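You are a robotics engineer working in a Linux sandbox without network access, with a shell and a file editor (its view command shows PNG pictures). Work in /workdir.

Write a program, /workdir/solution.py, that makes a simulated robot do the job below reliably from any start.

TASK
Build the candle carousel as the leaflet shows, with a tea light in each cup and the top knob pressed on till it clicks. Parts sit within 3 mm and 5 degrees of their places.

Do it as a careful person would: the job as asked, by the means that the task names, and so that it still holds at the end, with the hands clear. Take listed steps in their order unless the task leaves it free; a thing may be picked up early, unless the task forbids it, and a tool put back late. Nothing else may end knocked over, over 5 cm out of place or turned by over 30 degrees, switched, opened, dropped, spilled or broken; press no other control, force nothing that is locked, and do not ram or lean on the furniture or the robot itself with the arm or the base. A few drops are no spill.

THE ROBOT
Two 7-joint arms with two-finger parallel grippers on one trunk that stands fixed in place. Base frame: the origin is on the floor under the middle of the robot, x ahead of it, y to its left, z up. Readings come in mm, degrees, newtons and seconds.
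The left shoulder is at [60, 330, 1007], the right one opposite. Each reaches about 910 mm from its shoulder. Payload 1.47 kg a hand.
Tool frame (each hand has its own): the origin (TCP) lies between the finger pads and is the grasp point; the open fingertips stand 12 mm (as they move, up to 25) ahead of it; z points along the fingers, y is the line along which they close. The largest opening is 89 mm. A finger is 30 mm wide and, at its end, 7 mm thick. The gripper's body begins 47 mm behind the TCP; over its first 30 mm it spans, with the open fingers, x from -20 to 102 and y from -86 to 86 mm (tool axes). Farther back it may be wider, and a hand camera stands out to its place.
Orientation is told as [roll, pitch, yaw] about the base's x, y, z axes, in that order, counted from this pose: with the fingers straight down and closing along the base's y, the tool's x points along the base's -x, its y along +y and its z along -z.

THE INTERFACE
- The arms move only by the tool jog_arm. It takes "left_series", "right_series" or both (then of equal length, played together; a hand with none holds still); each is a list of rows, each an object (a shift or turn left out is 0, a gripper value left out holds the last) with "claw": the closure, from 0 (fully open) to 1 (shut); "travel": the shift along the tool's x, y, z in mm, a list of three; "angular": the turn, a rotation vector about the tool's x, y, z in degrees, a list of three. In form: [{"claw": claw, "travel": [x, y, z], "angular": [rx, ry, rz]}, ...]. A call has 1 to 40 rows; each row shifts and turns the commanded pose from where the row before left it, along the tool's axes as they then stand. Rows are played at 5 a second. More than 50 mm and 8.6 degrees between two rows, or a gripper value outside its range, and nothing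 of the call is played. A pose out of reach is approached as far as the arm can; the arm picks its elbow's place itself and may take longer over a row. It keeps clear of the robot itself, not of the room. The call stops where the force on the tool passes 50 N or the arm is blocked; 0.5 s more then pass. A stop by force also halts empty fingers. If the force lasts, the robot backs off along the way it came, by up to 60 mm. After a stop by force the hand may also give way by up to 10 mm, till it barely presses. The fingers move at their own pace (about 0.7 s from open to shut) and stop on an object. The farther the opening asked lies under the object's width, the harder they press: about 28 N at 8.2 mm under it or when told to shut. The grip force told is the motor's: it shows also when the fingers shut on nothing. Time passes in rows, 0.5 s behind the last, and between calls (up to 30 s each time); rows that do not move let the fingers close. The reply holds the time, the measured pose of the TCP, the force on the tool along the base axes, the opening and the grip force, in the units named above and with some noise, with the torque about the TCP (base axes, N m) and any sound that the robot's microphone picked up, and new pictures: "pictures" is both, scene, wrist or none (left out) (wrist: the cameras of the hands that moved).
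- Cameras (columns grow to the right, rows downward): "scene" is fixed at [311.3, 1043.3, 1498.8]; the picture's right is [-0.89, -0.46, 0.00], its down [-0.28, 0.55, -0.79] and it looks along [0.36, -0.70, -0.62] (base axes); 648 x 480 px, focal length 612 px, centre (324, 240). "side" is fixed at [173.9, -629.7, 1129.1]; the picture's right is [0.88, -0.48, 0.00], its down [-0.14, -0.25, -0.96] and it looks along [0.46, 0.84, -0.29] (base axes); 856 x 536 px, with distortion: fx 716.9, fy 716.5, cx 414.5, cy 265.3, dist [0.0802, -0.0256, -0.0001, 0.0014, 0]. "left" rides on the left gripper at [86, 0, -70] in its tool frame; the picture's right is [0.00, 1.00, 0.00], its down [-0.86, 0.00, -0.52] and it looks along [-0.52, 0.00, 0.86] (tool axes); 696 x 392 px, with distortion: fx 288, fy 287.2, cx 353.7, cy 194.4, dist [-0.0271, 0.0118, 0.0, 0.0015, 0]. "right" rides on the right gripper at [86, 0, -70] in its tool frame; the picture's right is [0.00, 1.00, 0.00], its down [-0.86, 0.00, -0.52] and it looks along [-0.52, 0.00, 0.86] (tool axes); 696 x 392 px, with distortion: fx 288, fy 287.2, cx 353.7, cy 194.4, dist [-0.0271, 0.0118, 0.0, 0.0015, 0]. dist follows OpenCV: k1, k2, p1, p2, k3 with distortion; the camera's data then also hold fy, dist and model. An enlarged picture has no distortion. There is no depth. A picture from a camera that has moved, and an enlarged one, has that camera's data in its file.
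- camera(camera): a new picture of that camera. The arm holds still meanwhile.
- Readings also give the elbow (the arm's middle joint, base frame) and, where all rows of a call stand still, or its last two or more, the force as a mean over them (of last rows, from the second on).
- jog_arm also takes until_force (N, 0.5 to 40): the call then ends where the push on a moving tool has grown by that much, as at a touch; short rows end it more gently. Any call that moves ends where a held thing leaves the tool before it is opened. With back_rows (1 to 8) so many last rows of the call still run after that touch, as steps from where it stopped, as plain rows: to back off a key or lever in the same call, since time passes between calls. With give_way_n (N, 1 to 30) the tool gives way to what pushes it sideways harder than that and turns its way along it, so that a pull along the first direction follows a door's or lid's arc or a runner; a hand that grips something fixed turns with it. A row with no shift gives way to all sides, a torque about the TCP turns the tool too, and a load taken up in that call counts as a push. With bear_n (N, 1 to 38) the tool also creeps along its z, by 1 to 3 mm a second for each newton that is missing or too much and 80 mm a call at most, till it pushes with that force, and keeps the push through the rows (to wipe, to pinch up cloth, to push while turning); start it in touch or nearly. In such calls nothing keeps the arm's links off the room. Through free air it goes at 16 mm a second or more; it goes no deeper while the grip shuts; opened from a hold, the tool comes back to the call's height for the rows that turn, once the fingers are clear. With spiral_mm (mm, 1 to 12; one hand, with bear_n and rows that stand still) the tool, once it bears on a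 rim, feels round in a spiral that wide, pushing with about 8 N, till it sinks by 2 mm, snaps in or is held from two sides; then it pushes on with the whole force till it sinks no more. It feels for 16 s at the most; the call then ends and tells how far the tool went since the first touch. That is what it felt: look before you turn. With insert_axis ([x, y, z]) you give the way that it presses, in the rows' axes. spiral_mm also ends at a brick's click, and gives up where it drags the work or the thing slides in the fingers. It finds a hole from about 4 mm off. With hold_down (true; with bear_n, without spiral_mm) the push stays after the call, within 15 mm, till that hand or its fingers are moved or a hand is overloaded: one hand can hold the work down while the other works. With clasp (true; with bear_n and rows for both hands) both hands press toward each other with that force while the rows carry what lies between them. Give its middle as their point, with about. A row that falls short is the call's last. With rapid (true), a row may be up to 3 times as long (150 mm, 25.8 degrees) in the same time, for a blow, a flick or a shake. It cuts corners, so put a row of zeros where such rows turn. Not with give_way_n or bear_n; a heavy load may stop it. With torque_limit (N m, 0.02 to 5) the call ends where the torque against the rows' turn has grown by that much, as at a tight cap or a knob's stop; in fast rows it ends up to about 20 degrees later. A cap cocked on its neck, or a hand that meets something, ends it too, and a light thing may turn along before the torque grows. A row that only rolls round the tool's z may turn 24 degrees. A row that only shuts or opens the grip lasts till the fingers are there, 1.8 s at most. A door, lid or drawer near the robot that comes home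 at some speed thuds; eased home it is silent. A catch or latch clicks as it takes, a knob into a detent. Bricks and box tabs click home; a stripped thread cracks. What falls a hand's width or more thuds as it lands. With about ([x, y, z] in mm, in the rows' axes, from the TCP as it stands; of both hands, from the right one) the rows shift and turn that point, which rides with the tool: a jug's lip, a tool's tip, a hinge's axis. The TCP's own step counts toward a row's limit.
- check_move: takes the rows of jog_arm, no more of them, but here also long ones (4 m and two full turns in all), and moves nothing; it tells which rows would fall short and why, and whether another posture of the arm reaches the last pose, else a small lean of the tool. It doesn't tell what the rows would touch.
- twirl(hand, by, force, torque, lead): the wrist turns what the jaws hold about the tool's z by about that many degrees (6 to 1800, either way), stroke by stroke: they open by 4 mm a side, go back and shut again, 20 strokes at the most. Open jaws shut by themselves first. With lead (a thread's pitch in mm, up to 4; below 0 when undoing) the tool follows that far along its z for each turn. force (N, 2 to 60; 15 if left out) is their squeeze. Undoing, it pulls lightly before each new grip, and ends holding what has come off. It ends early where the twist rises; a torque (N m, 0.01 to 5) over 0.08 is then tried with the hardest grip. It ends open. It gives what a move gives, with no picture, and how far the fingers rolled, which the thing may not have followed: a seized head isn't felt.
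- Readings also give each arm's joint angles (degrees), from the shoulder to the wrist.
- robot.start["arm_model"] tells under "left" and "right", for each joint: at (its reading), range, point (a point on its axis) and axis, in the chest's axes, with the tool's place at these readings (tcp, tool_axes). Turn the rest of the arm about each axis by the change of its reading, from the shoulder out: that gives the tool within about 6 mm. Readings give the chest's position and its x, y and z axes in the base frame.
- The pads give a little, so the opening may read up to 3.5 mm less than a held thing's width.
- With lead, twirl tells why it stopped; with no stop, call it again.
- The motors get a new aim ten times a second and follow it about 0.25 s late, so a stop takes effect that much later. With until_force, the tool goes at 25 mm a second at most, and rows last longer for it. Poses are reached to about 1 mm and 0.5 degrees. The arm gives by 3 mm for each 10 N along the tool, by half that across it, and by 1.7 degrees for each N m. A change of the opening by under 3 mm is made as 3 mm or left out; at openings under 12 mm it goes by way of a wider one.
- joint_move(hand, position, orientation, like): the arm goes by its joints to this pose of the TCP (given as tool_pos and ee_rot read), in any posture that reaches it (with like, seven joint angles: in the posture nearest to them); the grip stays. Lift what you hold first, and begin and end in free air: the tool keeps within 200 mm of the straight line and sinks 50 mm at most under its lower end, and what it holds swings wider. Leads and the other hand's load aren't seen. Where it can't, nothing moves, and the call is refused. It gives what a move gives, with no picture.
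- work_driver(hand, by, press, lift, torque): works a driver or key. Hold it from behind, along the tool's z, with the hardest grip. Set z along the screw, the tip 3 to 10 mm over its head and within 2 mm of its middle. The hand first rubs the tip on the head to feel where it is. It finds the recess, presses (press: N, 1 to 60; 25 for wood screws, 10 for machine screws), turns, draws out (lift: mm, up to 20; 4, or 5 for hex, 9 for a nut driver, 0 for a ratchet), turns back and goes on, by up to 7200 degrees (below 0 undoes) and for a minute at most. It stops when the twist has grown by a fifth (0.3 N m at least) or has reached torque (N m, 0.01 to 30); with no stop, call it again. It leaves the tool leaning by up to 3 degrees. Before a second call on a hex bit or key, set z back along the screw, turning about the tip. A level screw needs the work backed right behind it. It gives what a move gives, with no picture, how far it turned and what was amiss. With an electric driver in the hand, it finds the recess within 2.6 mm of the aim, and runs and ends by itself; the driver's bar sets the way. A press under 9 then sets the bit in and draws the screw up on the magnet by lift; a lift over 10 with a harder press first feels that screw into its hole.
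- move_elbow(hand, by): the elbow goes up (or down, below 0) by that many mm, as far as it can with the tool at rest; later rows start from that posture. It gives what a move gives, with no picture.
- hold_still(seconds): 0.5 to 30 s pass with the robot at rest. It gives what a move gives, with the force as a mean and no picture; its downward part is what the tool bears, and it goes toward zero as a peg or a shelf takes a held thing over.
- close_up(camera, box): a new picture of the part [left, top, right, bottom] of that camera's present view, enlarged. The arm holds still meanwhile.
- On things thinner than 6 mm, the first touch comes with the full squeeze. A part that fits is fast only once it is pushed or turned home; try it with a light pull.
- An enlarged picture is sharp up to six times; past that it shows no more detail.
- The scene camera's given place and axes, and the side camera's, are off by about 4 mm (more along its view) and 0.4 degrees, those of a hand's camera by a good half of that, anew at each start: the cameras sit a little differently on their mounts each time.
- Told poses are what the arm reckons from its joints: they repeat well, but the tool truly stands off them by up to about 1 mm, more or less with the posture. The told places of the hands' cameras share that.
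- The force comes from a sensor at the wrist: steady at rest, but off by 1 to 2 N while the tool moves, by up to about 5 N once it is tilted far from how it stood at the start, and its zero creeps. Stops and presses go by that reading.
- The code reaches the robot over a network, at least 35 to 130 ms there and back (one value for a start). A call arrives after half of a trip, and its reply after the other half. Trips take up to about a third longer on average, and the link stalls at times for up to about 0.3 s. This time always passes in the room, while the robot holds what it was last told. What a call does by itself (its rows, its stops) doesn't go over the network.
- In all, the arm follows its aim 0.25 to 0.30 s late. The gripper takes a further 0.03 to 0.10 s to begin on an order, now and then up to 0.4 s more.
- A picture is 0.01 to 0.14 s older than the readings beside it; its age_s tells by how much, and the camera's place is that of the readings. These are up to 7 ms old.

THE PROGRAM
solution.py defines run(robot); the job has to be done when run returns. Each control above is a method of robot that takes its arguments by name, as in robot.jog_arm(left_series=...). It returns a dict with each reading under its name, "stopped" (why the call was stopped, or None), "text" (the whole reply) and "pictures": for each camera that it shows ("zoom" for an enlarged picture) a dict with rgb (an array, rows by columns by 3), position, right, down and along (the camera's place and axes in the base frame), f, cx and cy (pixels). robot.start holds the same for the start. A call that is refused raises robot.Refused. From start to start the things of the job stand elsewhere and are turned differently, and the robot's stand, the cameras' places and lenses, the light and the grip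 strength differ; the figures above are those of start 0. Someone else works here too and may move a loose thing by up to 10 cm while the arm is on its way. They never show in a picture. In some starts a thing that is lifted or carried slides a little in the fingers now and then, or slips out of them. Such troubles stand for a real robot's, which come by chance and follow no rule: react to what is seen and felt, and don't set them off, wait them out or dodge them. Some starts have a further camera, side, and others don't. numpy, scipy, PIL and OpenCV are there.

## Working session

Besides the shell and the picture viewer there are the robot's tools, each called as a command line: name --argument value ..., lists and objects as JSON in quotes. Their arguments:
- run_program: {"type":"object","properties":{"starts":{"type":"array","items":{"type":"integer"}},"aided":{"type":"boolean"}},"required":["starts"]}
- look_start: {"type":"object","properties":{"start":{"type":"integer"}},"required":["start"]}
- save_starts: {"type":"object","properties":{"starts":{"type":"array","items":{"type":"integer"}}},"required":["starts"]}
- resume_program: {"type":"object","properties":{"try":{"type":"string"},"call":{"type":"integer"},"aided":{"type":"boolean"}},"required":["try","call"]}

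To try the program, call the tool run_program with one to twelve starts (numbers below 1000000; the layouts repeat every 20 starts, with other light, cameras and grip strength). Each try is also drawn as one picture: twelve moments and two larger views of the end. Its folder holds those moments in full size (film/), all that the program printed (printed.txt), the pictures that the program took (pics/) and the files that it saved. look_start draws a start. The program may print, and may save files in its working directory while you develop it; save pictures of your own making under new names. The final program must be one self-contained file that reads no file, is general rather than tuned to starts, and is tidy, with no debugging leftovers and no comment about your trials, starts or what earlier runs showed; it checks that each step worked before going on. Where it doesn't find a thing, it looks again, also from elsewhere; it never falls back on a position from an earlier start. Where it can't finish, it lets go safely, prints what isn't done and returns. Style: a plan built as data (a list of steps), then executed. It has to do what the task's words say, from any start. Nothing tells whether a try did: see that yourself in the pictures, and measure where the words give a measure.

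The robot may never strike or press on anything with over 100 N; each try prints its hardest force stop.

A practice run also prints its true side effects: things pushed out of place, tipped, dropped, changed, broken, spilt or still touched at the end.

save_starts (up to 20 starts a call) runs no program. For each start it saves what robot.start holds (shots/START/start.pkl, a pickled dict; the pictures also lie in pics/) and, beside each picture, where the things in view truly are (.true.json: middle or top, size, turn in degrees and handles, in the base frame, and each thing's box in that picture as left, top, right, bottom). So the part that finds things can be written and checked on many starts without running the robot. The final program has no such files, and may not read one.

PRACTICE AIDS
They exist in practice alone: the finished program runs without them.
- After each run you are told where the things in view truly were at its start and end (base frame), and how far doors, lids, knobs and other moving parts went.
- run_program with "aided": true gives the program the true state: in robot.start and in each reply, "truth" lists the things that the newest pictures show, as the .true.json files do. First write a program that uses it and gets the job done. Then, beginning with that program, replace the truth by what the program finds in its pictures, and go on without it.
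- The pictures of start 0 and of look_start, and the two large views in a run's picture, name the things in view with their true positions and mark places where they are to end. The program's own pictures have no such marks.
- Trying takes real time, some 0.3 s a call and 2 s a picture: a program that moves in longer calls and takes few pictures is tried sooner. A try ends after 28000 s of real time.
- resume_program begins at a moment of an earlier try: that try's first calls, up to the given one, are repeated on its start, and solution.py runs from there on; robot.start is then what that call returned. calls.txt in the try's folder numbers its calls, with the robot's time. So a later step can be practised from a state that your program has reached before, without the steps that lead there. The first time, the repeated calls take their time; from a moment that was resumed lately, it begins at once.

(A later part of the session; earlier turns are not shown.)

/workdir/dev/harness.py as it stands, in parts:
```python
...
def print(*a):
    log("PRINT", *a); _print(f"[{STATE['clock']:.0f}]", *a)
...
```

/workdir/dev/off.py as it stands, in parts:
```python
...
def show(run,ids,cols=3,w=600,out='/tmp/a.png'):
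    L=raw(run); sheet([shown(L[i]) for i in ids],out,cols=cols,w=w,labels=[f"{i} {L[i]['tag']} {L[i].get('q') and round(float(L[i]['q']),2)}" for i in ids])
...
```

run_program --starts '[100,101,102,103,104,105,106,107,108,109,110,111]'

```text
start 100: the program ran to its end; ended at 888 s after 602 calls; force stops 0; side effects: none; picture: runs/037_start100/film.png
truly, at the start (base frame, mm): carousel post middle [795.0, 95.0, 823.0], turned -90.0 degrees; wooden tree middle [795.0, 17.0, 760.0], turned -90.0 degrees; wooden tree middle [795.0, -47.0, 760.0], turned -90.0 degrees; candle cup middle [705.0, 100.0, 732.0], turned -90.0 degrees; tea light middle [615.0, 100.0, 734.0], turned -90.0 degrees; candle cup middle [705.0, 25.0, 732.0], turned -90.0 degrees; tea light middle [615.0, 25.0, 734.0], turned -90.0 degrees; candle cup middle [705.0, -50.0, 732.0], turned -90.0 degrees; tea light middle [615.0, -50.0, 734.0], turned -90.0 degrees; candle cup middle [705.0, -125.0, 732.0], turned -90.0 degrees; tea light middle [615.0, -125.0, 734.0], turned -90.0 degrees; fan hub middle [695.0, 605.0, 745.0], turned -90.0 degrees; fan blade middle [618.0, 395.0, 742.0], turned 0.0 degrees; fan blade middle [618.0, 463.0, 742.0], turned 0.0 degrees; fan blade middle [618.0, 531.0, 742.0], turned 0.0 degrees; fan blade middle [748.0, 395.0, 742.0], turned 0.0 degrees
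truly, at the end (base frame, mm): carousel post middle [726.0, 250.0, 827.0], turned -79.0 degrees; wooden tree middle [725.0, 176.0, 766.0], turned -52.0 degrees; wooden tree middle [726.0, 324.0, 766.0], turned -83.0 degrees; candle cup middle [771.0, 204.0, 745.0], turned 31.0 degrees; tea light middle [771.0, 205.0, 748.0], turned 2.0 degrees; candle cup middle [771.0, 294.0, 745.0], turned -56.0 degrees; tea light middle [772.0, 294.0, 748.0], turned -149.0 degrees; candle cup middle [680.0, 205.0, 745.0], turned -63.0 degrees; tea light middle [681.0, 205.0, 748.0], turned -40.0 degrees; candle cup middle [682.0, 295.0, 745.0], turned -37.0 degrees; tea light middle [682.0, 295.0, 748.0], turned -74.0 degrees; fan hub middle [726.0, 250.0, 906.0], turned -147.0 degrees; fan blade middle [665.0, 281.0, 915.0], turned 153.0 degrees; fan blade middle [669.0, 213.0, 915.0], turned -147.0 degrees; fan blade middle [722.0, 318.0, 915.0], turned 93.0 degrees; fan blade middle [787.0, 219.0, 915.0], turned -27.0 degrees
[888] The carousel is built, and its knob has clicked.

start 101: the program ran to its end; ended at 960 s after 627 calls; force stops 0; side effects: none; picture: runs/037_start101/film.png
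truly, at the start (base frame, mm): carousel post middle [795.0, 95.0, 823.0], turned -90.0 degrees; wooden tree middle [795.0, 17.0, 760.0], turned -90.0 degrees; wooden tree middle [795.0, -47.0, 760.0], turned -90.0 degrees; candle cup middle [705.0, 100.0, 732.0], turned -90.0 degrees; tea light middle [615.0, 100.0, 734.0], turned -90.0 degrees; candle cup middle [705.0, 25.0, 732.0], turned -90.0 degrees; tea light middle [615.0, 25.0, 734.0], turned -90.0 degrees; candle cup middle [705.0, -50.0, 732.0], turned -90.0 degrees; tea light middle [615.0, -50.0, 734.0], turned -90.0 degrees; candle cup middle [705.0, -125.0, 732.0], turned -90.0 degrees; tea light middle [615.0, -125.0, 734.0], turned -90.0 degrees; fan hub middle [695.0, 605.0, 745.0], turned -90.0 degrees; fan blade middle [618.0, 395.0, 742.0], turned 0.0 degrees; fan blade middle [618.0, 463.0, 742.0], turned 0.0 degrees; fan blade middle [618.0, 531.0, 742.0], turned 0.0 degrees; fan blade middle [748.0, 395.0, 742.0], turned 0.0 degrees
truly, at the end (base frame, mm): carousel post middle [726.0, 250.0, 827.0], turned -78.0 degrees; wooden tree middle [725.0, 176.0, 766.0], turned -52.0 degrees; wooden tree middle [726.0, 324.0, 766.0], turned -79.0 degrees; candle cup middle [771.0, 205.0, 745.0], turned 27.0 degrees; tea light middle [772.0, 205.0, 748.0], turned 2.0 degrees; candle cup middle [770.0, 295.0, 745.0], turned -54.0 degrees; tea light middle [770.0, 294.0, 748.0], turned -140.0 degrees; candle cup middle [681.0, 205.0, 745.0], turned -63.0 degrees; tea light middle [682.0, 205.0, 748.0], turned -44.0 degrees; candle cup middle [681.0, 295.0, 745.0], turned -37.0 degrees; tea light middle [682.0, 296.0, 748.0], turned -69.0 degrees; fan hub middle [726.0, 250.0, 906.0], turned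 -145.0 degrees; fan blade middle [664.0, 279.0, 915.0], turned 155.0 degrees; fan blade middle [670.0, 211.0, 915.0], turned -145.0 degrees; fan blade middle [720.0, 318.0, 915.0], turned 95.0 degrees; fan blade middle [788.0, 221.0, 915.0], turned -25.0 degrees
[437] fit tea light 2: the tea light is not between the fingers
[960] The carousel is built, and its knob has clicked.

start 102: the program ran to its end; ended at 926 s after 622 calls; force stops 0; side effects: none; picture: runs/037_start102/film.png
truly, at the start (base frame, mm): carousel post middle [795.0, 95.0, 823.0], turned -90.0 degrees; wooden tree middle [795.0, 17.0, 760.0], turned -90.0 degrees; wooden tree middle [795.0, -47.0, 760.0], turned -90.0 degrees; candle cup middle [705.0, 100.0, 732.0], turned -90.0 degrees; tea light middle [615.0, 100.0, 734.0], turned -90.0 degrees; candle cup middle [705.0, 25.0, 732.0], turned -90.0 degrees; tea light middle [615.0, 25.0, 734.0], turned -90.0 degrees; candle cup middle [705.0, -50.0, 732.0], turned -90.0 degrees; tea light middle [615.0, -50.0, 734.0], turned -90.0 degrees; candle cup middle [705.0, -125.0, 732.0], turned -90.0 degrees; tea light middle [615.0, -125.0, 734.0], turned -90.0 degrees; fan hub middle [695.0, 605.0, 745.0], turned -90.0 degrees; fan blade middle [618.0, 395.0, 742.0], turned 0.0 degrees; fan blade middle [618.0, 463.0, 742.0], turned 0.0 degrees; fan blade middle [618.0, 531.0, 742.0], turned 0.0 degrees; fan blade middle [748.0, 395.0, 742.0], turned 0.0 degrees
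truly, at the end (base frame, mm): carousel post middle [726.0, 250.0, 827.0], turned -79.0 degrees; wooden tree middle [725.0, 176.0, 766.0], turned -56.0 degrees; wooden tree middle [726.0, 324.0, 766.0], turned -83.0 degrees; candle cup middle [771.0, 204.0, 745.0], turned 27.0 degrees; tea light middle [771.0, 205.0, 748.0], turned -9.0 degrees; candle cup middle [772.0, 295.0, 745.0], turned -56.0 degrees; tea light middle [772.0, 294.0, 748.0], turned -143.0 degrees; candle cup middle [681.0, 205.0, 745.0], turned -63.0 degrees; tea light middle [682.0, 205.0, 748.0], turned -40.0 degrees; candle cup middle [681.0, 295.0, 745.0], turned -36.0 degrees; tea light middle [682.0, 295.0, 748.0], turned -65.0 degrees; fan hub middle [726.0, 249.0, 906.0], turned -145.0 degrees; fan blade middle [664.0, 279.0, 915.0], turned 155.0 degrees; fan blade middle [670.0, 211.0, 915.0], turned -145.0 degrees; fan blade middle [721.0, 318.0, 915.0], turned 95.0 degrees; fan blade middle [788.0, 220.0, 915.0], turned -25.0 degrees
[410] fit tea light 2: the tea light is no longer where it was
[926] The carousel is built, and its knob has clicked.

start 103: the program ran to its end; ended at 879 s after 592 calls; force stops 0; side effects: none; picture: runs/037_start103/film.png
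truly, at the start (base frame, mm): carousel post middle [795.0, 95.0, 823.0], turned -90.0 degrees; wooden tree middle [795.0, 17.0, 760.0], turned -90.0 degrees; wooden tree middle [795.0, -47.0, 760.0], turned -90.0 degrees; candle cup middle [705.0, 100.0, 732.0], turned -90.0 degrees; tea light middle [615.0, 100.0, 734.0], turned -90.0 degrees; candle cup middle [705.0, 25.0, 732.0], turned -90.0 degrees; tea light middle [615.0, 25.0, 734.0], turned -90.0 degrees; candle cup middle [705.0, -50.0, 732.0], turned -90.0 degrees; tea light middle [615.0, -50.0, 734.0], turned -90.0 degrees; candle cup middle [705.0, -125.0, 732.0], turned -90.0 degrees; tea light middle [615.0, -125.0, 734.0], turned -90.0 degrees; fan hub middle [695.0, 605.0, 745.0], turned -90.0 degrees; fan blade middle [618.0, 395.0, 742.0], turned 0.0 degrees; fan blade middle [618.0, 463.0, 742.0], turned 0.0 degrees; fan blade middle [618.0, 531.0, 742.0], turned 0.0 degrees; fan blade middle [748.0, 395.0, 742.0], turned 0.0 degrees
truly, at the end (base frame, mm): carousel post middle [725.0, 250.0, 827.0], turned -79.0 degrees; wooden tree middle [725.0, 176.0, 766.0], turned -52.0 degrees; wooden tree middle [726.0, 324.0, 766.0], turned -83.0 degrees; candle cup middle [771.0, 204.0, 745.0], turned 30.0 degrees; tea light middle [771.0, 205.0, 748.0], turned 2.0 degrees; candle cup middle [771.0, 295.0, 745.0], turned -58.0 degrees; tea light middle [772.0, 295.0, 748.0], turned -47.0 degrees; candle cup middle [680.0, 205.0, 745.0], turned -63.0 degrees; tea light middle [681.0, 205.0, 748.0], turned -40.0 degrees; candle cup middle [681.0, 295.0, 745.0], turned -38.0 degrees; tea light middle [682.0, 295.0, 748.0], turned -62.0 degrees; fan hub middle [725.0, 250.0, 906.0], turned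 -147.0 degrees; fan blade middle [665.0, 281.0, 915.0], turned 153.0 degrees; fan blade middle [668.0, 213.0, 915.0], turned -147.0 degrees; fan blade middle [722.0, 318.0, 915.0], turned 93.0 degrees; fan blade middle [786.0, 218.0, 915.0], turned -27.0 degrees
[879] The carousel is built, and its knob has clicked.

start 104: the program ran to its end; ended at 883 s after 602 calls; force stops 0; side effects: none; picture: runs/037_start104/film.png
truly, at the start (base frame, mm): carousel post middle [795.0, 95.0, 823.0], turned -90.0 degrees; wooden tree middle [795.0, 17.0, 760.0], turned -90.0 degrees; wooden tree middle [795.0, -47.0, 760.0], turned -90.0 degrees; candle cup middle [705.0, 100.0, 732.0], turned -90.0 degrees; tea light middle [615.0, 100.0, 734.0], turned -90.0 degrees; candle cup middle [705.0, 25.0, 732.0], turned -90.0 degrees; tea light middle [615.0, 25.0, 734.0], turned -90.0 degrees; candle cup middle [705.0, -50.0, 732.0], turned -90.0 degrees; tea light middle [615.0, -50.0, 734.0], turned -90.0 degrees; candle cup middle [705.0, -125.0, 732.0], turned -90.0 degrees; tea light middle [615.0, -125.0, 734.0], turned -90.0 degrees; fan hub middle [695.0, 605.0, 745.0], turned -90.0 degrees; fan blade middle [618.0, 395.0, 742.0], turned 0.0 degrees; fan blade middle [618.0, 463.0, 742.0], turned 0.0 degrees; fan blade middle [618.0, 531.0, 742.0], turned 0.0 degrees; fan blade middle [748.0, 395.0, 742.0], turned 0.0 degrees
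truly, at the end (base frame, mm): carousel post middle [726.0, 250.0, 827.0], turned -79.0 degrees; wooden tree middle [725.0, 176.0, 766.0], turned -52.0 degrees; wooden tree middle [726.0, 324.0, 766.0], turned -79.0 degrees; candle cup middle [771.0, 205.0, 745.0], turned 31.0 degrees; tea light middle [771.0, 205.0, 748.0], turned 3.0 degrees; candle cup middle [771.0, 295.0, 745.0], turned -56.0 degrees; tea light middle [770.0, 295.0, 748.0], turned -145.0 degrees; candle cup middle [681.0, 205.0, 745.0], turned -63.0 degrees; tea light middle [681.0, 206.0, 748.0], turned -40.0 degrees; candle cup middle [681.0, 295.0, 745.0], turned -38.0 degrees; tea light middle [681.0, 295.0, 748.0], turned -68.0 degrees; fan hub middle [726.0, 250.0, 906.0], turned -147.0 degrees; fan blade middle [665.0, 281.0, 915.0], turned 153.0 degrees; fan blade middle [668.0, 213.0, 915.0], turned -147.0 degrees; fan blade middle [722.0, 318.0, 915.0], turned 93.0 degrees; fan blade middle [787.0, 219.0, 915.0], turned -27.0 degrees
[883] The carousel is built, and its knob has clicked.

start 105: the program ran to its end; ended at 896 s after 619 calls; force stops 0; side effects: none; picture: runs/037_start105/film.png
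truly, at the start (base frame, mm): carousel post middle [795.0, 95.0, 823.0], turned -90.0 degrees; wooden tree middle [795.0, 17.0, 760.0], turned -90.0 degrees; wooden tree middle [795.0, -47.0, 760.0], turned -90.0 degrees; candle cup middle [705.0, 100.0, 732.0], turned -90.0 degrees; tea light middle [615.0, 100.0, 734.0], turned -90.0 degrees; candle cup middle [705.0, 25.0, 732.0], turned -90.0 degrees; tea light middle [615.0, 25.0, 734.0], turned -90.0 degrees; candle cup middle [705.0, -50.0, 732.0], turned -90.0 degrees; tea light middle [615.0, -50.0, 734.0], turned -90.0 degrees; candle cup middle [705.0, -125.0, 732.0], turned -90.0 degrees; tea light middle [615.0, -125.0, 734.0], turned -90.0 degrees; fan hub middle [695.0, 605.0, 745.0], turned -90.0 degrees; fan blade middle [618.0, 395.0, 742.0], turned 0.0 degrees; fan blade middle [618.0, 463.0, 742.0], turned 0.0 degrees; fan blade middle [618.0, 531.0, 742.0], turned 0.0 degrees; fan blade middle [748.0, 395.0, 742.0], turned 0.0 degrees
truly, at the end (base frame, mm): carousel post middle [725.0, 250.0, 827.0], turned -79.0 degrees; wooden tree middle [726.0, 176.0, 766.0], turned -52.0 degrees; wooden tree middle [725.0, 324.0, 766.0], turned -87.0 degrees; candle cup middle [771.0, 204.0, 745.0], turned 31.0 degrees; tea light middle [771.0, 205.0, 748.0], turned 3.0 degrees; candle cup middle [771.0, 295.0, 745.0], turned -58.0 degrees; tea light middle [770.0, 295.0, 748.0], turned -143.0 degrees; candle cup middle [681.0, 204.0, 745.0], turned -69.0 degrees; tea light middle [682.0, 205.0, 748.0], turned -44.0 degrees; candle cup middle [680.0, 295.0, 745.0], turned -32.0 degrees; tea light middle [681.0, 295.0, 748.0], turned -60.0 degrees; fan hub middle [726.0, 250.0, 906.0], turned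 -148.0 degrees; fan blade middle [665.0, 283.0, 915.0], turned 152.0 degrees; fan blade middle [667.0, 214.0, 915.0], turned -148.0 degrees; fan blade middle [724.0, 318.0, 915.0], turned 91.0 degrees; fan blade middle [786.0, 217.0, 915.0], turned -28.0 degrees
[276] fit cup 3: the cup is no longer where it was
[896] The carousel is built, and its knob has clicked.

start 106: the program ran to its end; ended at 453 s after 609 calls; force stops 0; side effects: none; picture: runs/037_start106/film.png
truly, at the start (base frame, mm): carousel post middle [795.0, 95.0, 823.0], turned -90.0 degrees; wooden tree middle [795.0, 17.0, 760.0], turned -90.0 degrees; wooden tree middle [795.0, -47.0, 760.0], turned -90.0 degrees; candle cup middle [705.0, 100.0, 732.0], turned -90.0 degrees; tea light middle [615.0, 100.0, 734.0], turned -90.0 degrees; candle cup middle [705.0, 25.0, 732.0], turned -90.0 degrees; tea light middle [615.0, 25.0, 734.0], turned -90.0 degrees; candle cup middle [705.0, -50.0, 732.0], turned -90.0 degrees; tea light middle [615.0, -50.0, 734.0], turned -90.0 degrees; candle cup middle [705.0, -125.0, 732.0], turned -90.0 degrees; tea light middle [615.0, -125.0, 734.0], turned -90.0 degrees; fan hub middle [695.0, 605.0, 745.0], turned -90.0 degrees; fan blade middle [618.0, 395.0, 742.0], turned 0.0 degrees; fan blade middle [618.0, 463.0, 742.0], turned 0.0 degrees; fan blade middle [618.0, 531.0, 742.0], turned 0.0 degrees; fan blade middle [748.0, 395.0, 742.0], turned 0.0 degrees
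truly, at the end (base frame, mm): carousel post middle [846.0, 182.0, 743.0], turned 75.0 degrees; wooden tree middle [795.0, 17.0, 760.0], turned -90.0 degrees; wooden tree middle [795.0, -47.0, 760.0], turned -90.0 degrees; candle cup middle [705.0, 100.0, 732.0], turned -90.0 degrees; tea light middle [615.0, 100.0, 734.0], turned -90.0 degrees; candle cup middle [705.0, 25.0, 732.0], turned -90.0 degrees; tea light middle [615.0, 25.0, 734.0], turned -90.0 degrees; candle cup middle [705.0, -50.0, 732.0], turned -90.0 degrees; tea light middle [615.0, -50.0, 734.0], turned -90.0 degrees; candle cup middle [705.0, -125.0, 732.0], turned -90.0 degrees; tea light middle [615.0, -125.0, 734.0], turned -90.0 degrees; fan hub middle [695.0, 605.0, 745.0], turned -90.0 degrees; fan blade middle [618.0, 395.0, 742.0], turned 0.0 degrees; fan blade middle [618.0, 463.0, 742.0], turned 0.0 degrees; fan blade middle [618.0, 531.0, 742.0], turned 0.0 degrees; fan blade middle [748.0, 395.0, 742.0], turned 0.0 degrees
[73] fit post 1: stopped in row 10 (left hand): the held thing left the tool; the commanded pose is now the measured one
[132] fit post 1: no post is found that the hand can reach and take
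[201] fit post 1: no post is found that the hand can reach and take
[274] fit post 1: no post is found that the hand can reach and take
[352] fit post 1: no post is found that the hand can reach and take
[434] fit post 1: no post is found that the hand can reach and take
[434] Not done: fit post 1, fit tree 1, fit tree 2, fit cup 1, fit cup 2, fit cup 3, fit cup 4, fit tea light 1, fit tea light 2, fit tea light 3, fit tea light 4, fit hub 1, fit blade 1, fit blade 2, fit blade 3, fit blade 4, fit blade 5, fit blade 6, fit knob 1, press knob 1, inspect, withdraw

start 107: the program ran to its end; ended at 914 s after 642 calls; force stops 0; side effects: none; picture: runs/037_start107/film.png
truly, at the start (base frame, mm): carousel post middle [795.0, 95.0, 823.0], turned -90.0 degrees; wooden tree middle [795.0, 17.0, 760.0], turned -90.0 degrees; wooden tree middle [795.0, -47.0, 760.0], turned -90.0 degrees; candle cup middle [705.0, 100.0, 732.0], turned -90.0 degrees; tea light middle [615.0, 100.0, 734.0], turned -90.0 degrees; candle cup middle [705.0, 25.0, 732.0], turned -90.0 degrees; tea light middle [615.0, 25.0, 734.0], turned -90.0 degrees; candle cup middle [705.0, -50.0, 732.0], turned -90.0 degrees; tea light middle [615.0, -50.0, 734.0], turned -90.0 degrees; candle cup middle [705.0, -125.0, 732.0], turned -90.0 degrees; tea light middle [615.0, -125.0, 734.0], turned -90.0 degrees; fan hub middle [695.0, 605.0, 745.0], turned -90.0 degrees; fan blade middle [618.0, 395.0, 742.0], turned 0.0 degrees; fan blade middle [618.0, 463.0, 742.0], turned 0.0 degrees; fan blade middle [618.0, 531.0, 742.0], turned 0.0 degrees; fan blade middle [748.0, 395.0, 742.0], turned 0.0 degrees
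truly, at the end (base frame, mm): carousel post middle [726.0, 250.0, 827.0], turned -79.0 degrees; wooden tree middle [725.0, 176.0, 766.0], turned -56.0 degrees; wooden tree middle [726.0, 325.0, 766.0], turned -78.0 degrees; candle cup middle [771.0, 205.0, 745.0], turned 30.0 degrees; tea light middle [771.0, 206.0, 748.0], turned 3.0 degrees; candle cup middle [771.0, 295.0, 745.0], turned -56.0 degrees; tea light middle [771.0, 294.0, 748.0], turned -154.0 degrees; candle cup middle [681.0, 206.0, 745.0], turned -63.0 degrees; tea light middle [681.0, 206.0, 748.0], turned -40.0 degrees; candle cup middle [681.0, 296.0, 745.0], turned -39.0 degrees; tea light middle [682.0, 296.0, 748.0], turned -59.0 degrees; fan hub middle [726.0, 250.0, 906.0], turned -144.0 degrees; fan blade middle [663.0, 278.0, 915.0], turned 156.0 degrees; fan blade middle [670.0, 210.0, 915.0], turned -144.0 degrees; fan blade middle [719.0, 318.0, 915.0], turned 96.0 degrees; fan blade middle [788.0, 222.0, 915.0], turned -24.0 degrees
[407] fit tea light 2: the tea light is no longer where it was
[914] The carousel is built, and its knob has clicked.

start 108: the program ran to its end; ended at 877 s after 593 calls; force stops 0; side effects: none; picture: runs/037_start108/film.png
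truly, at the start (base frame, mm): carousel post middle [795.0, 95.0, 823.0], turned -90.0 degrees; wooden tree middle [795.0, 17.0, 760.0], turned -90.0 degrees; wooden tree middle [795.0, -47.0, 760.0], turned -90.0 degrees; candle cup middle [705.0, 100.0, 732.0], turned -90.0 degrees; tea light middle [615.0, 100.0, 734.0], turned -90.0 degrees; candle cup middle [705.0, 25.0, 732.0], turned -90.0 degrees; tea light middle [615.0, 25.0, 734.0], turned -90.0 degrees; candle cup middle [705.0, -50.0, 732.0], turned -90.0 degrees; tea light middle [615.0, -50.0, 734.0], turned -90.0 degrees; candle cup middle [705.0, -125.0, 732.0], turned -90.0 degrees; tea light middle [615.0, -125.0, 734.0], turned -90.0 degrees; fan hub middle [695.0, 605.0, 745.0], turned -90.0 degrees; fan blade middle [618.0, 395.0, 742.0], turned 0.0 degrees; fan blade middle [618.0, 463.0, 742.0], turned 0.0 degrees; fan blade middle [618.0, 531.0, 742.0], turned 0.0 degrees; fan blade middle [748.0, 395.0, 742.0], turned 0.0 degrees
truly, at the end (base frame, mm): carousel post middle [726.0, 250.0, 827.0], turned -80.0 degrees; wooden tree middle [725.0, 176.0, 766.0], turned -56.0 degrees; wooden tree middle [726.0, 324.0, 766.0], turned -86.0 degrees; candle cup middle [771.0, 204.0, 745.0], turned 27.0 degrees; tea light middle [771.0, 204.0, 748.0], turned 6.0 degrees; candle cup middle [772.0, 295.0, 745.0], turned -56.0 degrees; tea light middle [772.0, 295.0, 748.0], turned -49.0 degrees; candle cup middle [681.0, 206.0, 745.0], turned -65.0 degrees; tea light middle [681.0, 206.0, 748.0], turned -40.0 degrees; candle cup middle [682.0, 296.0, 745.0], turned -39.0 degrees; tea light middle [682.0, 296.0, 748.0], turned -57.0 degrees; fan hub middle [726.0, 249.0, 906.0], turned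 -147.0 degrees; fan blade middle [665.0, 281.0, 915.0], turned 153.0 degrees; fan blade middle [668.0, 213.0, 915.0], turned -147.0 degrees; fan blade middle [723.0, 318.0, 915.0], turned 93.0 degrees; fan blade middle [787.0, 218.0, 915.0], turned -27.0 degrees
[877] The carousel is built, and its knob has clicked.

start 109: the program ran to its end; ended at 857 s after 590 calls; force stops 0; side effects: none; picture: runs/037_start109/film.png
truly, at the start (base frame, mm): carousel post middle [795.0, 95.0, 823.0], turned -90.0 degrees; wooden tree middle [795.0, 17.0, 760.0], turned -90.0 degrees; wooden tree middle [795.0, -47.0, 760.0], turned -90.0 degrees; candle cup middle [705.0, 100.0, 732.0], turned -90.0 degrees; tea light middle [615.0, 100.0, 734.0], turned -90.0 degrees; candle cup middle [705.0, 25.0, 732.0], turned -90.0 degrees; tea light middle [615.0, 25.0, 734.0], turned -90.0 degrees; candle cup middle [705.0, -50.0, 732.0], turned -90.0 degrees; tea light middle [615.0, -50.0, 734.0], turned -90.0 degrees; candle cup middle [705.0, -125.0, 732.0], turned -90.0 degrees; tea light middle [615.0, -125.0, 734.0], turned -90.0 degrees; fan hub middle [695.0, 605.0, 745.0], turned -90.0 degrees; fan blade middle [618.0, 395.0, 742.0], turned 0.0 degrees; fan blade middle [618.0, 463.0, 742.0], turned 0.0 degrees; fan blade middle [618.0, 531.0, 742.0], turned 0.0 degrees; fan blade middle [748.0, 395.0, 742.0], turned 0.0 degrees
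truly, at the end (base frame, mm): carousel post middle [725.0, 250.0, 827.0], turned -79.0 degrees; wooden tree middle [725.0, 175.0, 766.0], turned -52.0 degrees; wooden tree middle [725.0, 324.0, 766.0], turned -83.0 degrees; candle cup middle [771.0, 205.0, 745.0], turned -56.0 degrees; tea light middle [771.0, 206.0, 748.0], turned 6.0 degrees; candle cup middle [771.0, 295.0, 745.0], turned -124.0 degrees; tea light middle [771.0, 295.0, 748.0], turned -145.0 degrees; candle cup middle [681.0, 204.0, 745.0], turned -55.0 degrees; tea light middle [682.0, 204.0, 748.0], turned -44.0 degrees; candle cup middle [681.0, 295.0, 745.0], turned -39.0 degrees; tea light middle [682.0, 295.0, 748.0], turned -69.0 degrees; fan hub middle [725.0, 250.0, 906.0], turned -147.0 degrees; fan blade middle [665.0, 281.0, 915.0], turned 153.0 degrees; fan blade middle [668.0, 213.0, 915.0], turned -147.0 degrees; fan blade middle [722.0, 318.0, 915.0], turned 93.0 degrees; fan blade middle [786.0, 218.0, 915.0], turned -27.0 degrees
[858] The carousel is built, and its knob has clicked.

start 110: the program ran to its end; ended at 861 s after 599 calls; force stops 0; side effects: none; picture: runs/037_start110/film.png
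truly, at the start (base frame, mm): carousel post middle [795.0, 95.0, 823.0], turned -90.0 degrees; wooden tree middle [795.0, 17.0, 760.0], turned -90.0 degrees; wooden tree middle [795.0, -47.0, 760.0], turned -90.0 degrees; candle cup middle [705.0, 100.0, 732.0], turned -90.0 degrees; tea light middle [615.0, 100.0, 734.0], turned -90.0 degrees; candle cup middle [705.0, 25.0, 732.0], turned -90.0 degrees; tea light middle [615.0, 25.0, 734.0], turned -90.0 degrees; candle cup middle [705.0, -50.0, 732.0], turned -90.0 degrees; tea light middle [615.0, -50.0, 734.0], turned -90.0 degrees; candle cup middle [705.0, -125.0, 732.0], turned -90.0 degrees; tea light middle [615.0, -125.0, 734.0], turned -90.0 degrees; fan hub middle [695.0, 605.0, 745.0], turned -90.0 degrees; fan blade middle [618.0, 395.0, 742.0], turned 0.0 degrees; fan blade middle [618.0, 463.0, 742.0], turned 0.0 degrees; fan blade middle [618.0, 531.0, 742.0], turned 0.0 degrees; fan blade middle [748.0, 395.0, 742.0], turned 0.0 degrees
truly, at the end (base frame, mm): carousel post middle [725.0, 250.0, 827.0], turned -79.0 degrees; wooden tree middle [726.0, 176.0, 766.0], turned -56.0 degrees; wooden tree middle [726.0, 324.0, 766.0], turned -87.0 degrees; candle cup middle [771.0, 204.0, 745.0], turned 31.0 degrees; tea light middle [772.0, 205.0, 748.0], turned 2.0 degrees; candle cup middle [771.0, 295.0, 745.0], turned -56.0 degrees; tea light middle [772.0, 295.0, 748.0], turned -47.0 degrees; candle cup middle [681.0, 205.0, 745.0], turned -64.0 degrees; tea light middle [681.0, 205.0, 748.0], turned -36.0 degrees; candle cup middle [681.0, 295.0, 745.0], turned -39.0 degrees; tea light middle [682.0, 295.0, 748.0], turned -59.0 degrees; fan hub middle [725.0, 250.0, 906.0], turned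 -146.0 degrees; fan blade middle [664.0, 280.0, 915.0], turned 154.0 degrees; fan blade middle [668.0, 212.0, 915.0], turned -146.0 degrees; fan blade middle [721.0, 318.0, 915.0], turned 94.0 degrees; fan blade middle [787.0, 219.0, 915.0], turned -26.0 degrees
[861] The carousel is built, and its knob has clicked.

start 111: the program ran to its end; ended at 869 s after 594 calls; force stops 0; side effects: none; picture: runs/037_start111/film.png
truly, at the start (base frame, mm): carousel post middle [795.0, 95.0, 823.0], turned -90.0 degrees; wooden tree middle [795.0, 17.0, 760.0], turned -90.0 degrees; wooden tree middle [795.0, -47.0, 760.0], turned -90.0 degrees; candle cup middle [705.0, 100.0, 732.0], turned -90.0 degrees; tea light middle [615.0, 100.0, 734.0], turned -90.0 degrees; candle cup middle [705.0, 25.0, 732.0], turned -90.0 degrees; tea light middle [615.0, 25.0, 734.0], turned -90.0 degrees; candle cup middle [705.0, -50.0, 732.0], turned -90.0 degrees; tea light middle [615.0, -50.0, 734.0], turned -90.0 degrees; candle cup middle [705.0, -125.0, 732.0], turned -90.0 degrees; tea light middle [615.0, -125.0, 734.0], turned -90.0 degrees; fan hub middle [695.0, 605.0, 745.0], turned -90.0 degrees; fan blade middle [618.0, 395.0, 742.0], turned 0.0 degrees; fan blade middle [618.0, 463.0, 742.0], turned 0.0 degrees; fan blade middle [618.0, 531.0, 742.0], turned 0.0 degrees; fan blade middle [748.0, 395.0, 742.0], turned 0.0 degrees
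truly, at the end (base frame, mm): carousel post middle [725.0, 250.0, 827.0], turned -78.0 degrees; wooden tree middle [726.0, 176.0, 766.0], turned -52.0 degrees; wooden tree middle [725.0, 325.0, 766.0], turned -83.0 degrees; candle cup middle [771.0, 205.0, 745.0], turned 31.0 degrees; tea light middle [771.0, 206.0, 748.0], turned 7.0 degrees; candle cup middle [770.0, 295.0, 745.0], turned -50.0 degrees; tea light middle [770.0, 294.0, 748.0], turned -144.0 degrees; candle cup middle [681.0, 205.0, 745.0], turned -63.0 degrees; tea light middle [682.0, 205.0, 748.0], turned -40.0 degrees; candle cup middle [680.0, 294.0, 745.0], turned -50.0 degrees; tea light middle [681.0, 295.0, 748.0], turned -64.0 degrees; fan hub middle [726.0, 250.0, 906.0], turned -148.0 degrees; fan blade middle [665.0, 282.0, 915.0], turned 152.0 degrees; fan blade middle [667.0, 214.0, 915.0], turned -148.0 degrees; fan blade middle [723.0, 318.0, 915.0], turned 92.0 degrees; fan blade middle [786.0, 217.0, 915.0], turned -28.0 degrees
[869] The carousel is built, and its knob has clicked.
```

```bash
cd /workdir/dev; grep -v "check \|survey \|search " ../runs/037_start106/out.txt | head -22 | cut -c1-170; echo; grep -v "check \|survey \|search " ../runs/025_start64/out.txt | sed -n 3,16p| cut -c1-170; echo; grep -l "left the tool" ../runs/0*/out.txt | while read f; do echo $f $(grep -m1 "PRINT.*left the tool" $f | cut -c1-90); done; cat > s.py <<'E'
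from off import *
L=raw('037_start106'); ids=[i for i,e in enumerate(L) if e['tag'][0]=='pick']; w=[i for i,e in enumerate(L) if e['tag'][0]=='whole']; print(ids,w[:4])
show('037_start106',ids[:3]+w[1:4])
E
python s.py
```

```text
[   7.2 #3]     route to [ 600.   279.8 1007.2    0.    31.     0. ] [14.] 0.0s
[   9.0 #6] mount shift [2.  1.3 1.4] told [85.6  0.4 71. ] True
[   9.0 #6]     route to [ 600.   279.8 1007.2    0.    31.     0. ] [14.] 0.0s
[  18.2 #12]     see#2 find_base base q=0.77 at [725.4 249.4 745.3] lean 0.1 d [-0.1 -0.1 -0.   0.1 -0.1 -0. ]
[  18.2 #32] PICK post [796.8  93.5 739.9] (26,)
[  18.2 #32]     route to [787.7  96.4 957.  -17.8  26.    0. ] [14.] 0.1s
[  56.9 #36]     see#23 pick post q=0.61 at [795.6  94.6 740.8] lean 0.2 d [-1.6  0.7  0.9 -0.1 -0.2  0. ]
[  62.3 #38]     lower 8 N met False z 868.3 gap 0.4 side [ 1.5 -0.4] F [1.  0.1 0.5] w 42.4
[  63.4 #40]     see#24 pick post q=0.64 at [795.3  94.7 740.6] lean 0.2 d [-0.2  0.  -0.2 -0.   0.  -0. ]
[  65.0 #41]     grip 2.0 -> 15.2 F 27.4
[  69.8 #46]     see#25 pick post held q=0.6 at [795.   94.7 786.5] lean 0.1 d [ 0.1 -0.3  1.1  0.2 -0.   0. ]
[  69.8 #46]     route to [717.9 250.2 893.8  -7.1  25.8   0.2] [10.] 0.2s
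[  73.3 #47]       STOPPED stopped in row 10 (left hand): the held thing left the tool; the commanded pose is now the measured one
[  73.3 #47] PRINT fit post 1: stopped in row 10 (left hand): the held thing left the tool; the commanded pose is now the measured one
[  74.3 #48]     route to [ 590.   129.8 1027.2    0.    31.     0. ] [14.] 0.1s
[  79.2 #76]     route to [ 590.   439.8 1027.2    0.    31.     0. ] [14.] 0.1s
[  98.4 #104]     route to [ 530.   279.8 1037.2    0.    31.     0. ] [14.] 0.1s
[ 115.5 #132]     route to [ 600.   279.8 1007.2    0.    31.     0. ] [14.] 0.1s
[ 131.6 #160] PRINT fit post 1: no post is found that the hand can reach and take
[ 131.6 #160]     route to [ 590.   129.8 1027.2    0.    31.     0. ] [14.] 0.1s
[ 146.0 #188]     route to [ 590.   439.8 1027.2    0.    31.     0. ] [14.] 0.1s
[ 163.1 #216]     route to [ 530.   279.8 1037.2    0.    31.     0. ] [14.] 0.1s

[   7.9 #6]     route to [ 600.   280.1 1007.1    0.    31.     0. ] [14.] 0.0s
[  18.1 #12]     see#2 find_base base q=0.78 at [725.1 249.7 744.9] lean 0.1 d [ 0.   0.  -0.   0.1 -0.1 -0. ]
[  18.1 #40] PICK post [796.7  94.  739.6] (26,)
[  18.1 #40]     route to [787.6  96.9 956.7 -17.8  26.    0. ] [14.] 0.1s
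[  63.8 #44]     see#31 pick post q=0.61 at [795.   94.7 740.4] lean 0.1 d [-1.9  0.1  0.8 -0.  -0.1  0. ]
[  69.5 #46]     lower 8 N met False z 867.3 gap -0.2 side [-1.2  0.1] F [1.2 1.4 0.2] w 42.4
[  70.5 #48]     see#32 pick post q=0.64 at [794.8  95.1 740.5] lean 0.1 d [-0.3  0.3  0.1 -0.   0.  -0. ]
[  72.4 #49]     grip 6.0 -> 15.2 F 19.6
[  77.3 #54]     see#33 pick post held q=0.61 at [794.8  95.  785.2] lean 0.2 d [-0.2 -0.   0.3  0.2  0.2 -0. ]
[  77.3 #54]     route to [714.6 250.9 893.7  -6.8  26.3   0. ] [10.] 0.2s
[  80.7 #55]       STOPPED stopped in row 10 (left hand): the held thing left the tool; the commanded pose is now the measured one
[  80.7 #55] PRINT fit post 1: stopped in row 10 (left hand): the held thing left the tool; the commanded pose is now the measured one
[  81.8 #56]       HEARD thud
[  81.8 #56]     route to [ 590.   130.1 1027.1    0.    31.     0. ] [14.] 0.1s

../runs/014_start8/out.txt
../runs/018_start36/out.txt [ 466.0 #331] PRINT fit tea light 4: stopped in row 3 (left hand): the held thing left the
../runs/019_start27/out.txt [ 398.9 #264] PRINT fit tea light 2: stopped in row 3 (left hand): the held thing left the
../runs/021_start51/out.txt [ 462.6 #316] PRINT fit tea light 3: stopped in row 1 (left hand): the held thing left the
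../runs/021_start56/out.txt [ 506.1 #343] PRINT fit tea light 4: stopped in row 2 (left hand): the held thing left the
../runs/025_start60/out.txt [ 843.4 #560] PRINT fit knob 1: stopped in row 5 (left hand): the held thing left the tool
../runs/025_start64/out.txt [ 80.7 #55] PRINT fit post 1: stopped in row 10 (left hand): the held thing left the tool
../runs/027_start83/out.txt [ 527.1 #338] PRINT fit tea light 4: stopped in row 7 (left hand): the held thing left the
../runs/027_start84/out.txt [ 531.4 #336] PRINT fit tea light 4: stopped in row 6 (left hand): the held thing left the
../runs/037_start106/out.txt [ 73.3 #47] PRINT fit post 1: stopped in row 10 (left hand): the held thing left the tool
[23, 24, 25] [1, 26, 51, 76]
```

View /tmp/a.png

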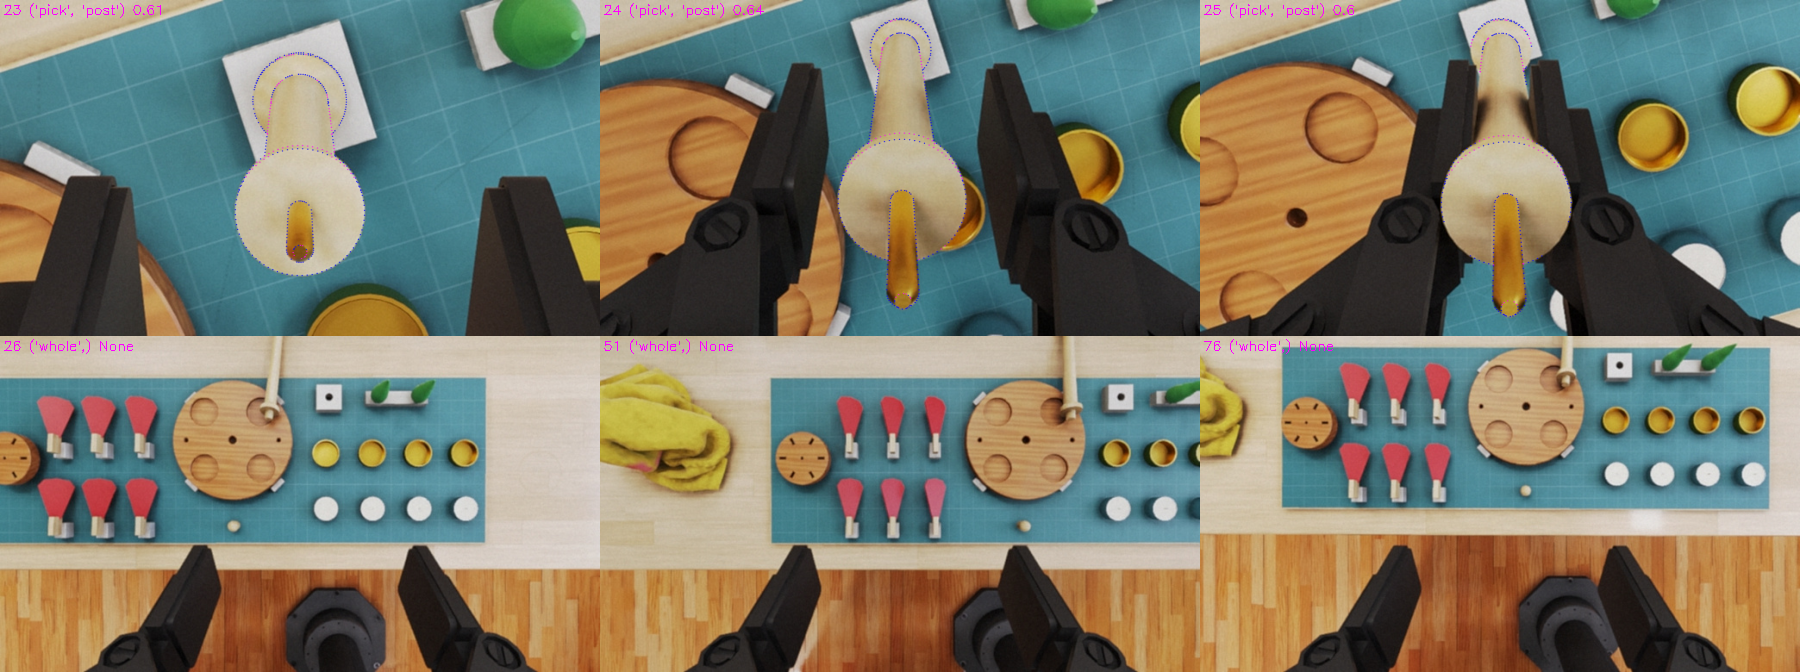

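```bash
cd /workdir; ls; ls dev; wc -l dev/final.py; cat dev/build.sh; ls -d /workdir/tries/* 2>/dev/null | tail -20
```

```text
dev
pics
runs
shots
solution.py
start0
build.sh
coll.py
core.py
e1.py
e2.py
e3.py
e4.py
e5.py
ed.py
exp_drop.py
exp_knob.py
exp_lean.py
exp_lean2.py
eye_truth.py
fake.py
final.py
harness.py
inject.py
job.py
keep
kin.py
lib0.py
logs.py
mkresume.py
models0.py
mont.py
off.pkl
off.py
old
p1_kit.py
p2_hand.py
p3_sight.py
p4_eye.py
p5_job.py
s.py
sight0.py
summ.py
t1.py
t10.py
t11.py
t12.py
t13.py
t14.py
t15.py
t16.py
t17.py
t18.py
t19.py
t2.py
t20.py
t21.py
t22.py
t3.py
t30.py
t31.py
t32.py
t33.py
t4.py
t40.py
t41.py
t42.py
t43.py
t44.py
t45.py
t46.py
t47.py
t5.py
t50.py
t51.py
t52.py
t53.py
t54.py
t6.py
t7.py
t8.py
t9.py
tune.py
vis.py
1316 dev/final.py
#!/bin/bash
# build.sh [dev]
cd /workdir/dev; cat p1_kit.py p2_hand.py p3_sight.py p4_eye.py p5_job.py > final.py 2>/dev/null
if [ "$1" = dev ]; then cat final.py harness.py > ../solution.py; elif [ "$1" = final ]; then cp final.py ../solution.py; fi
```

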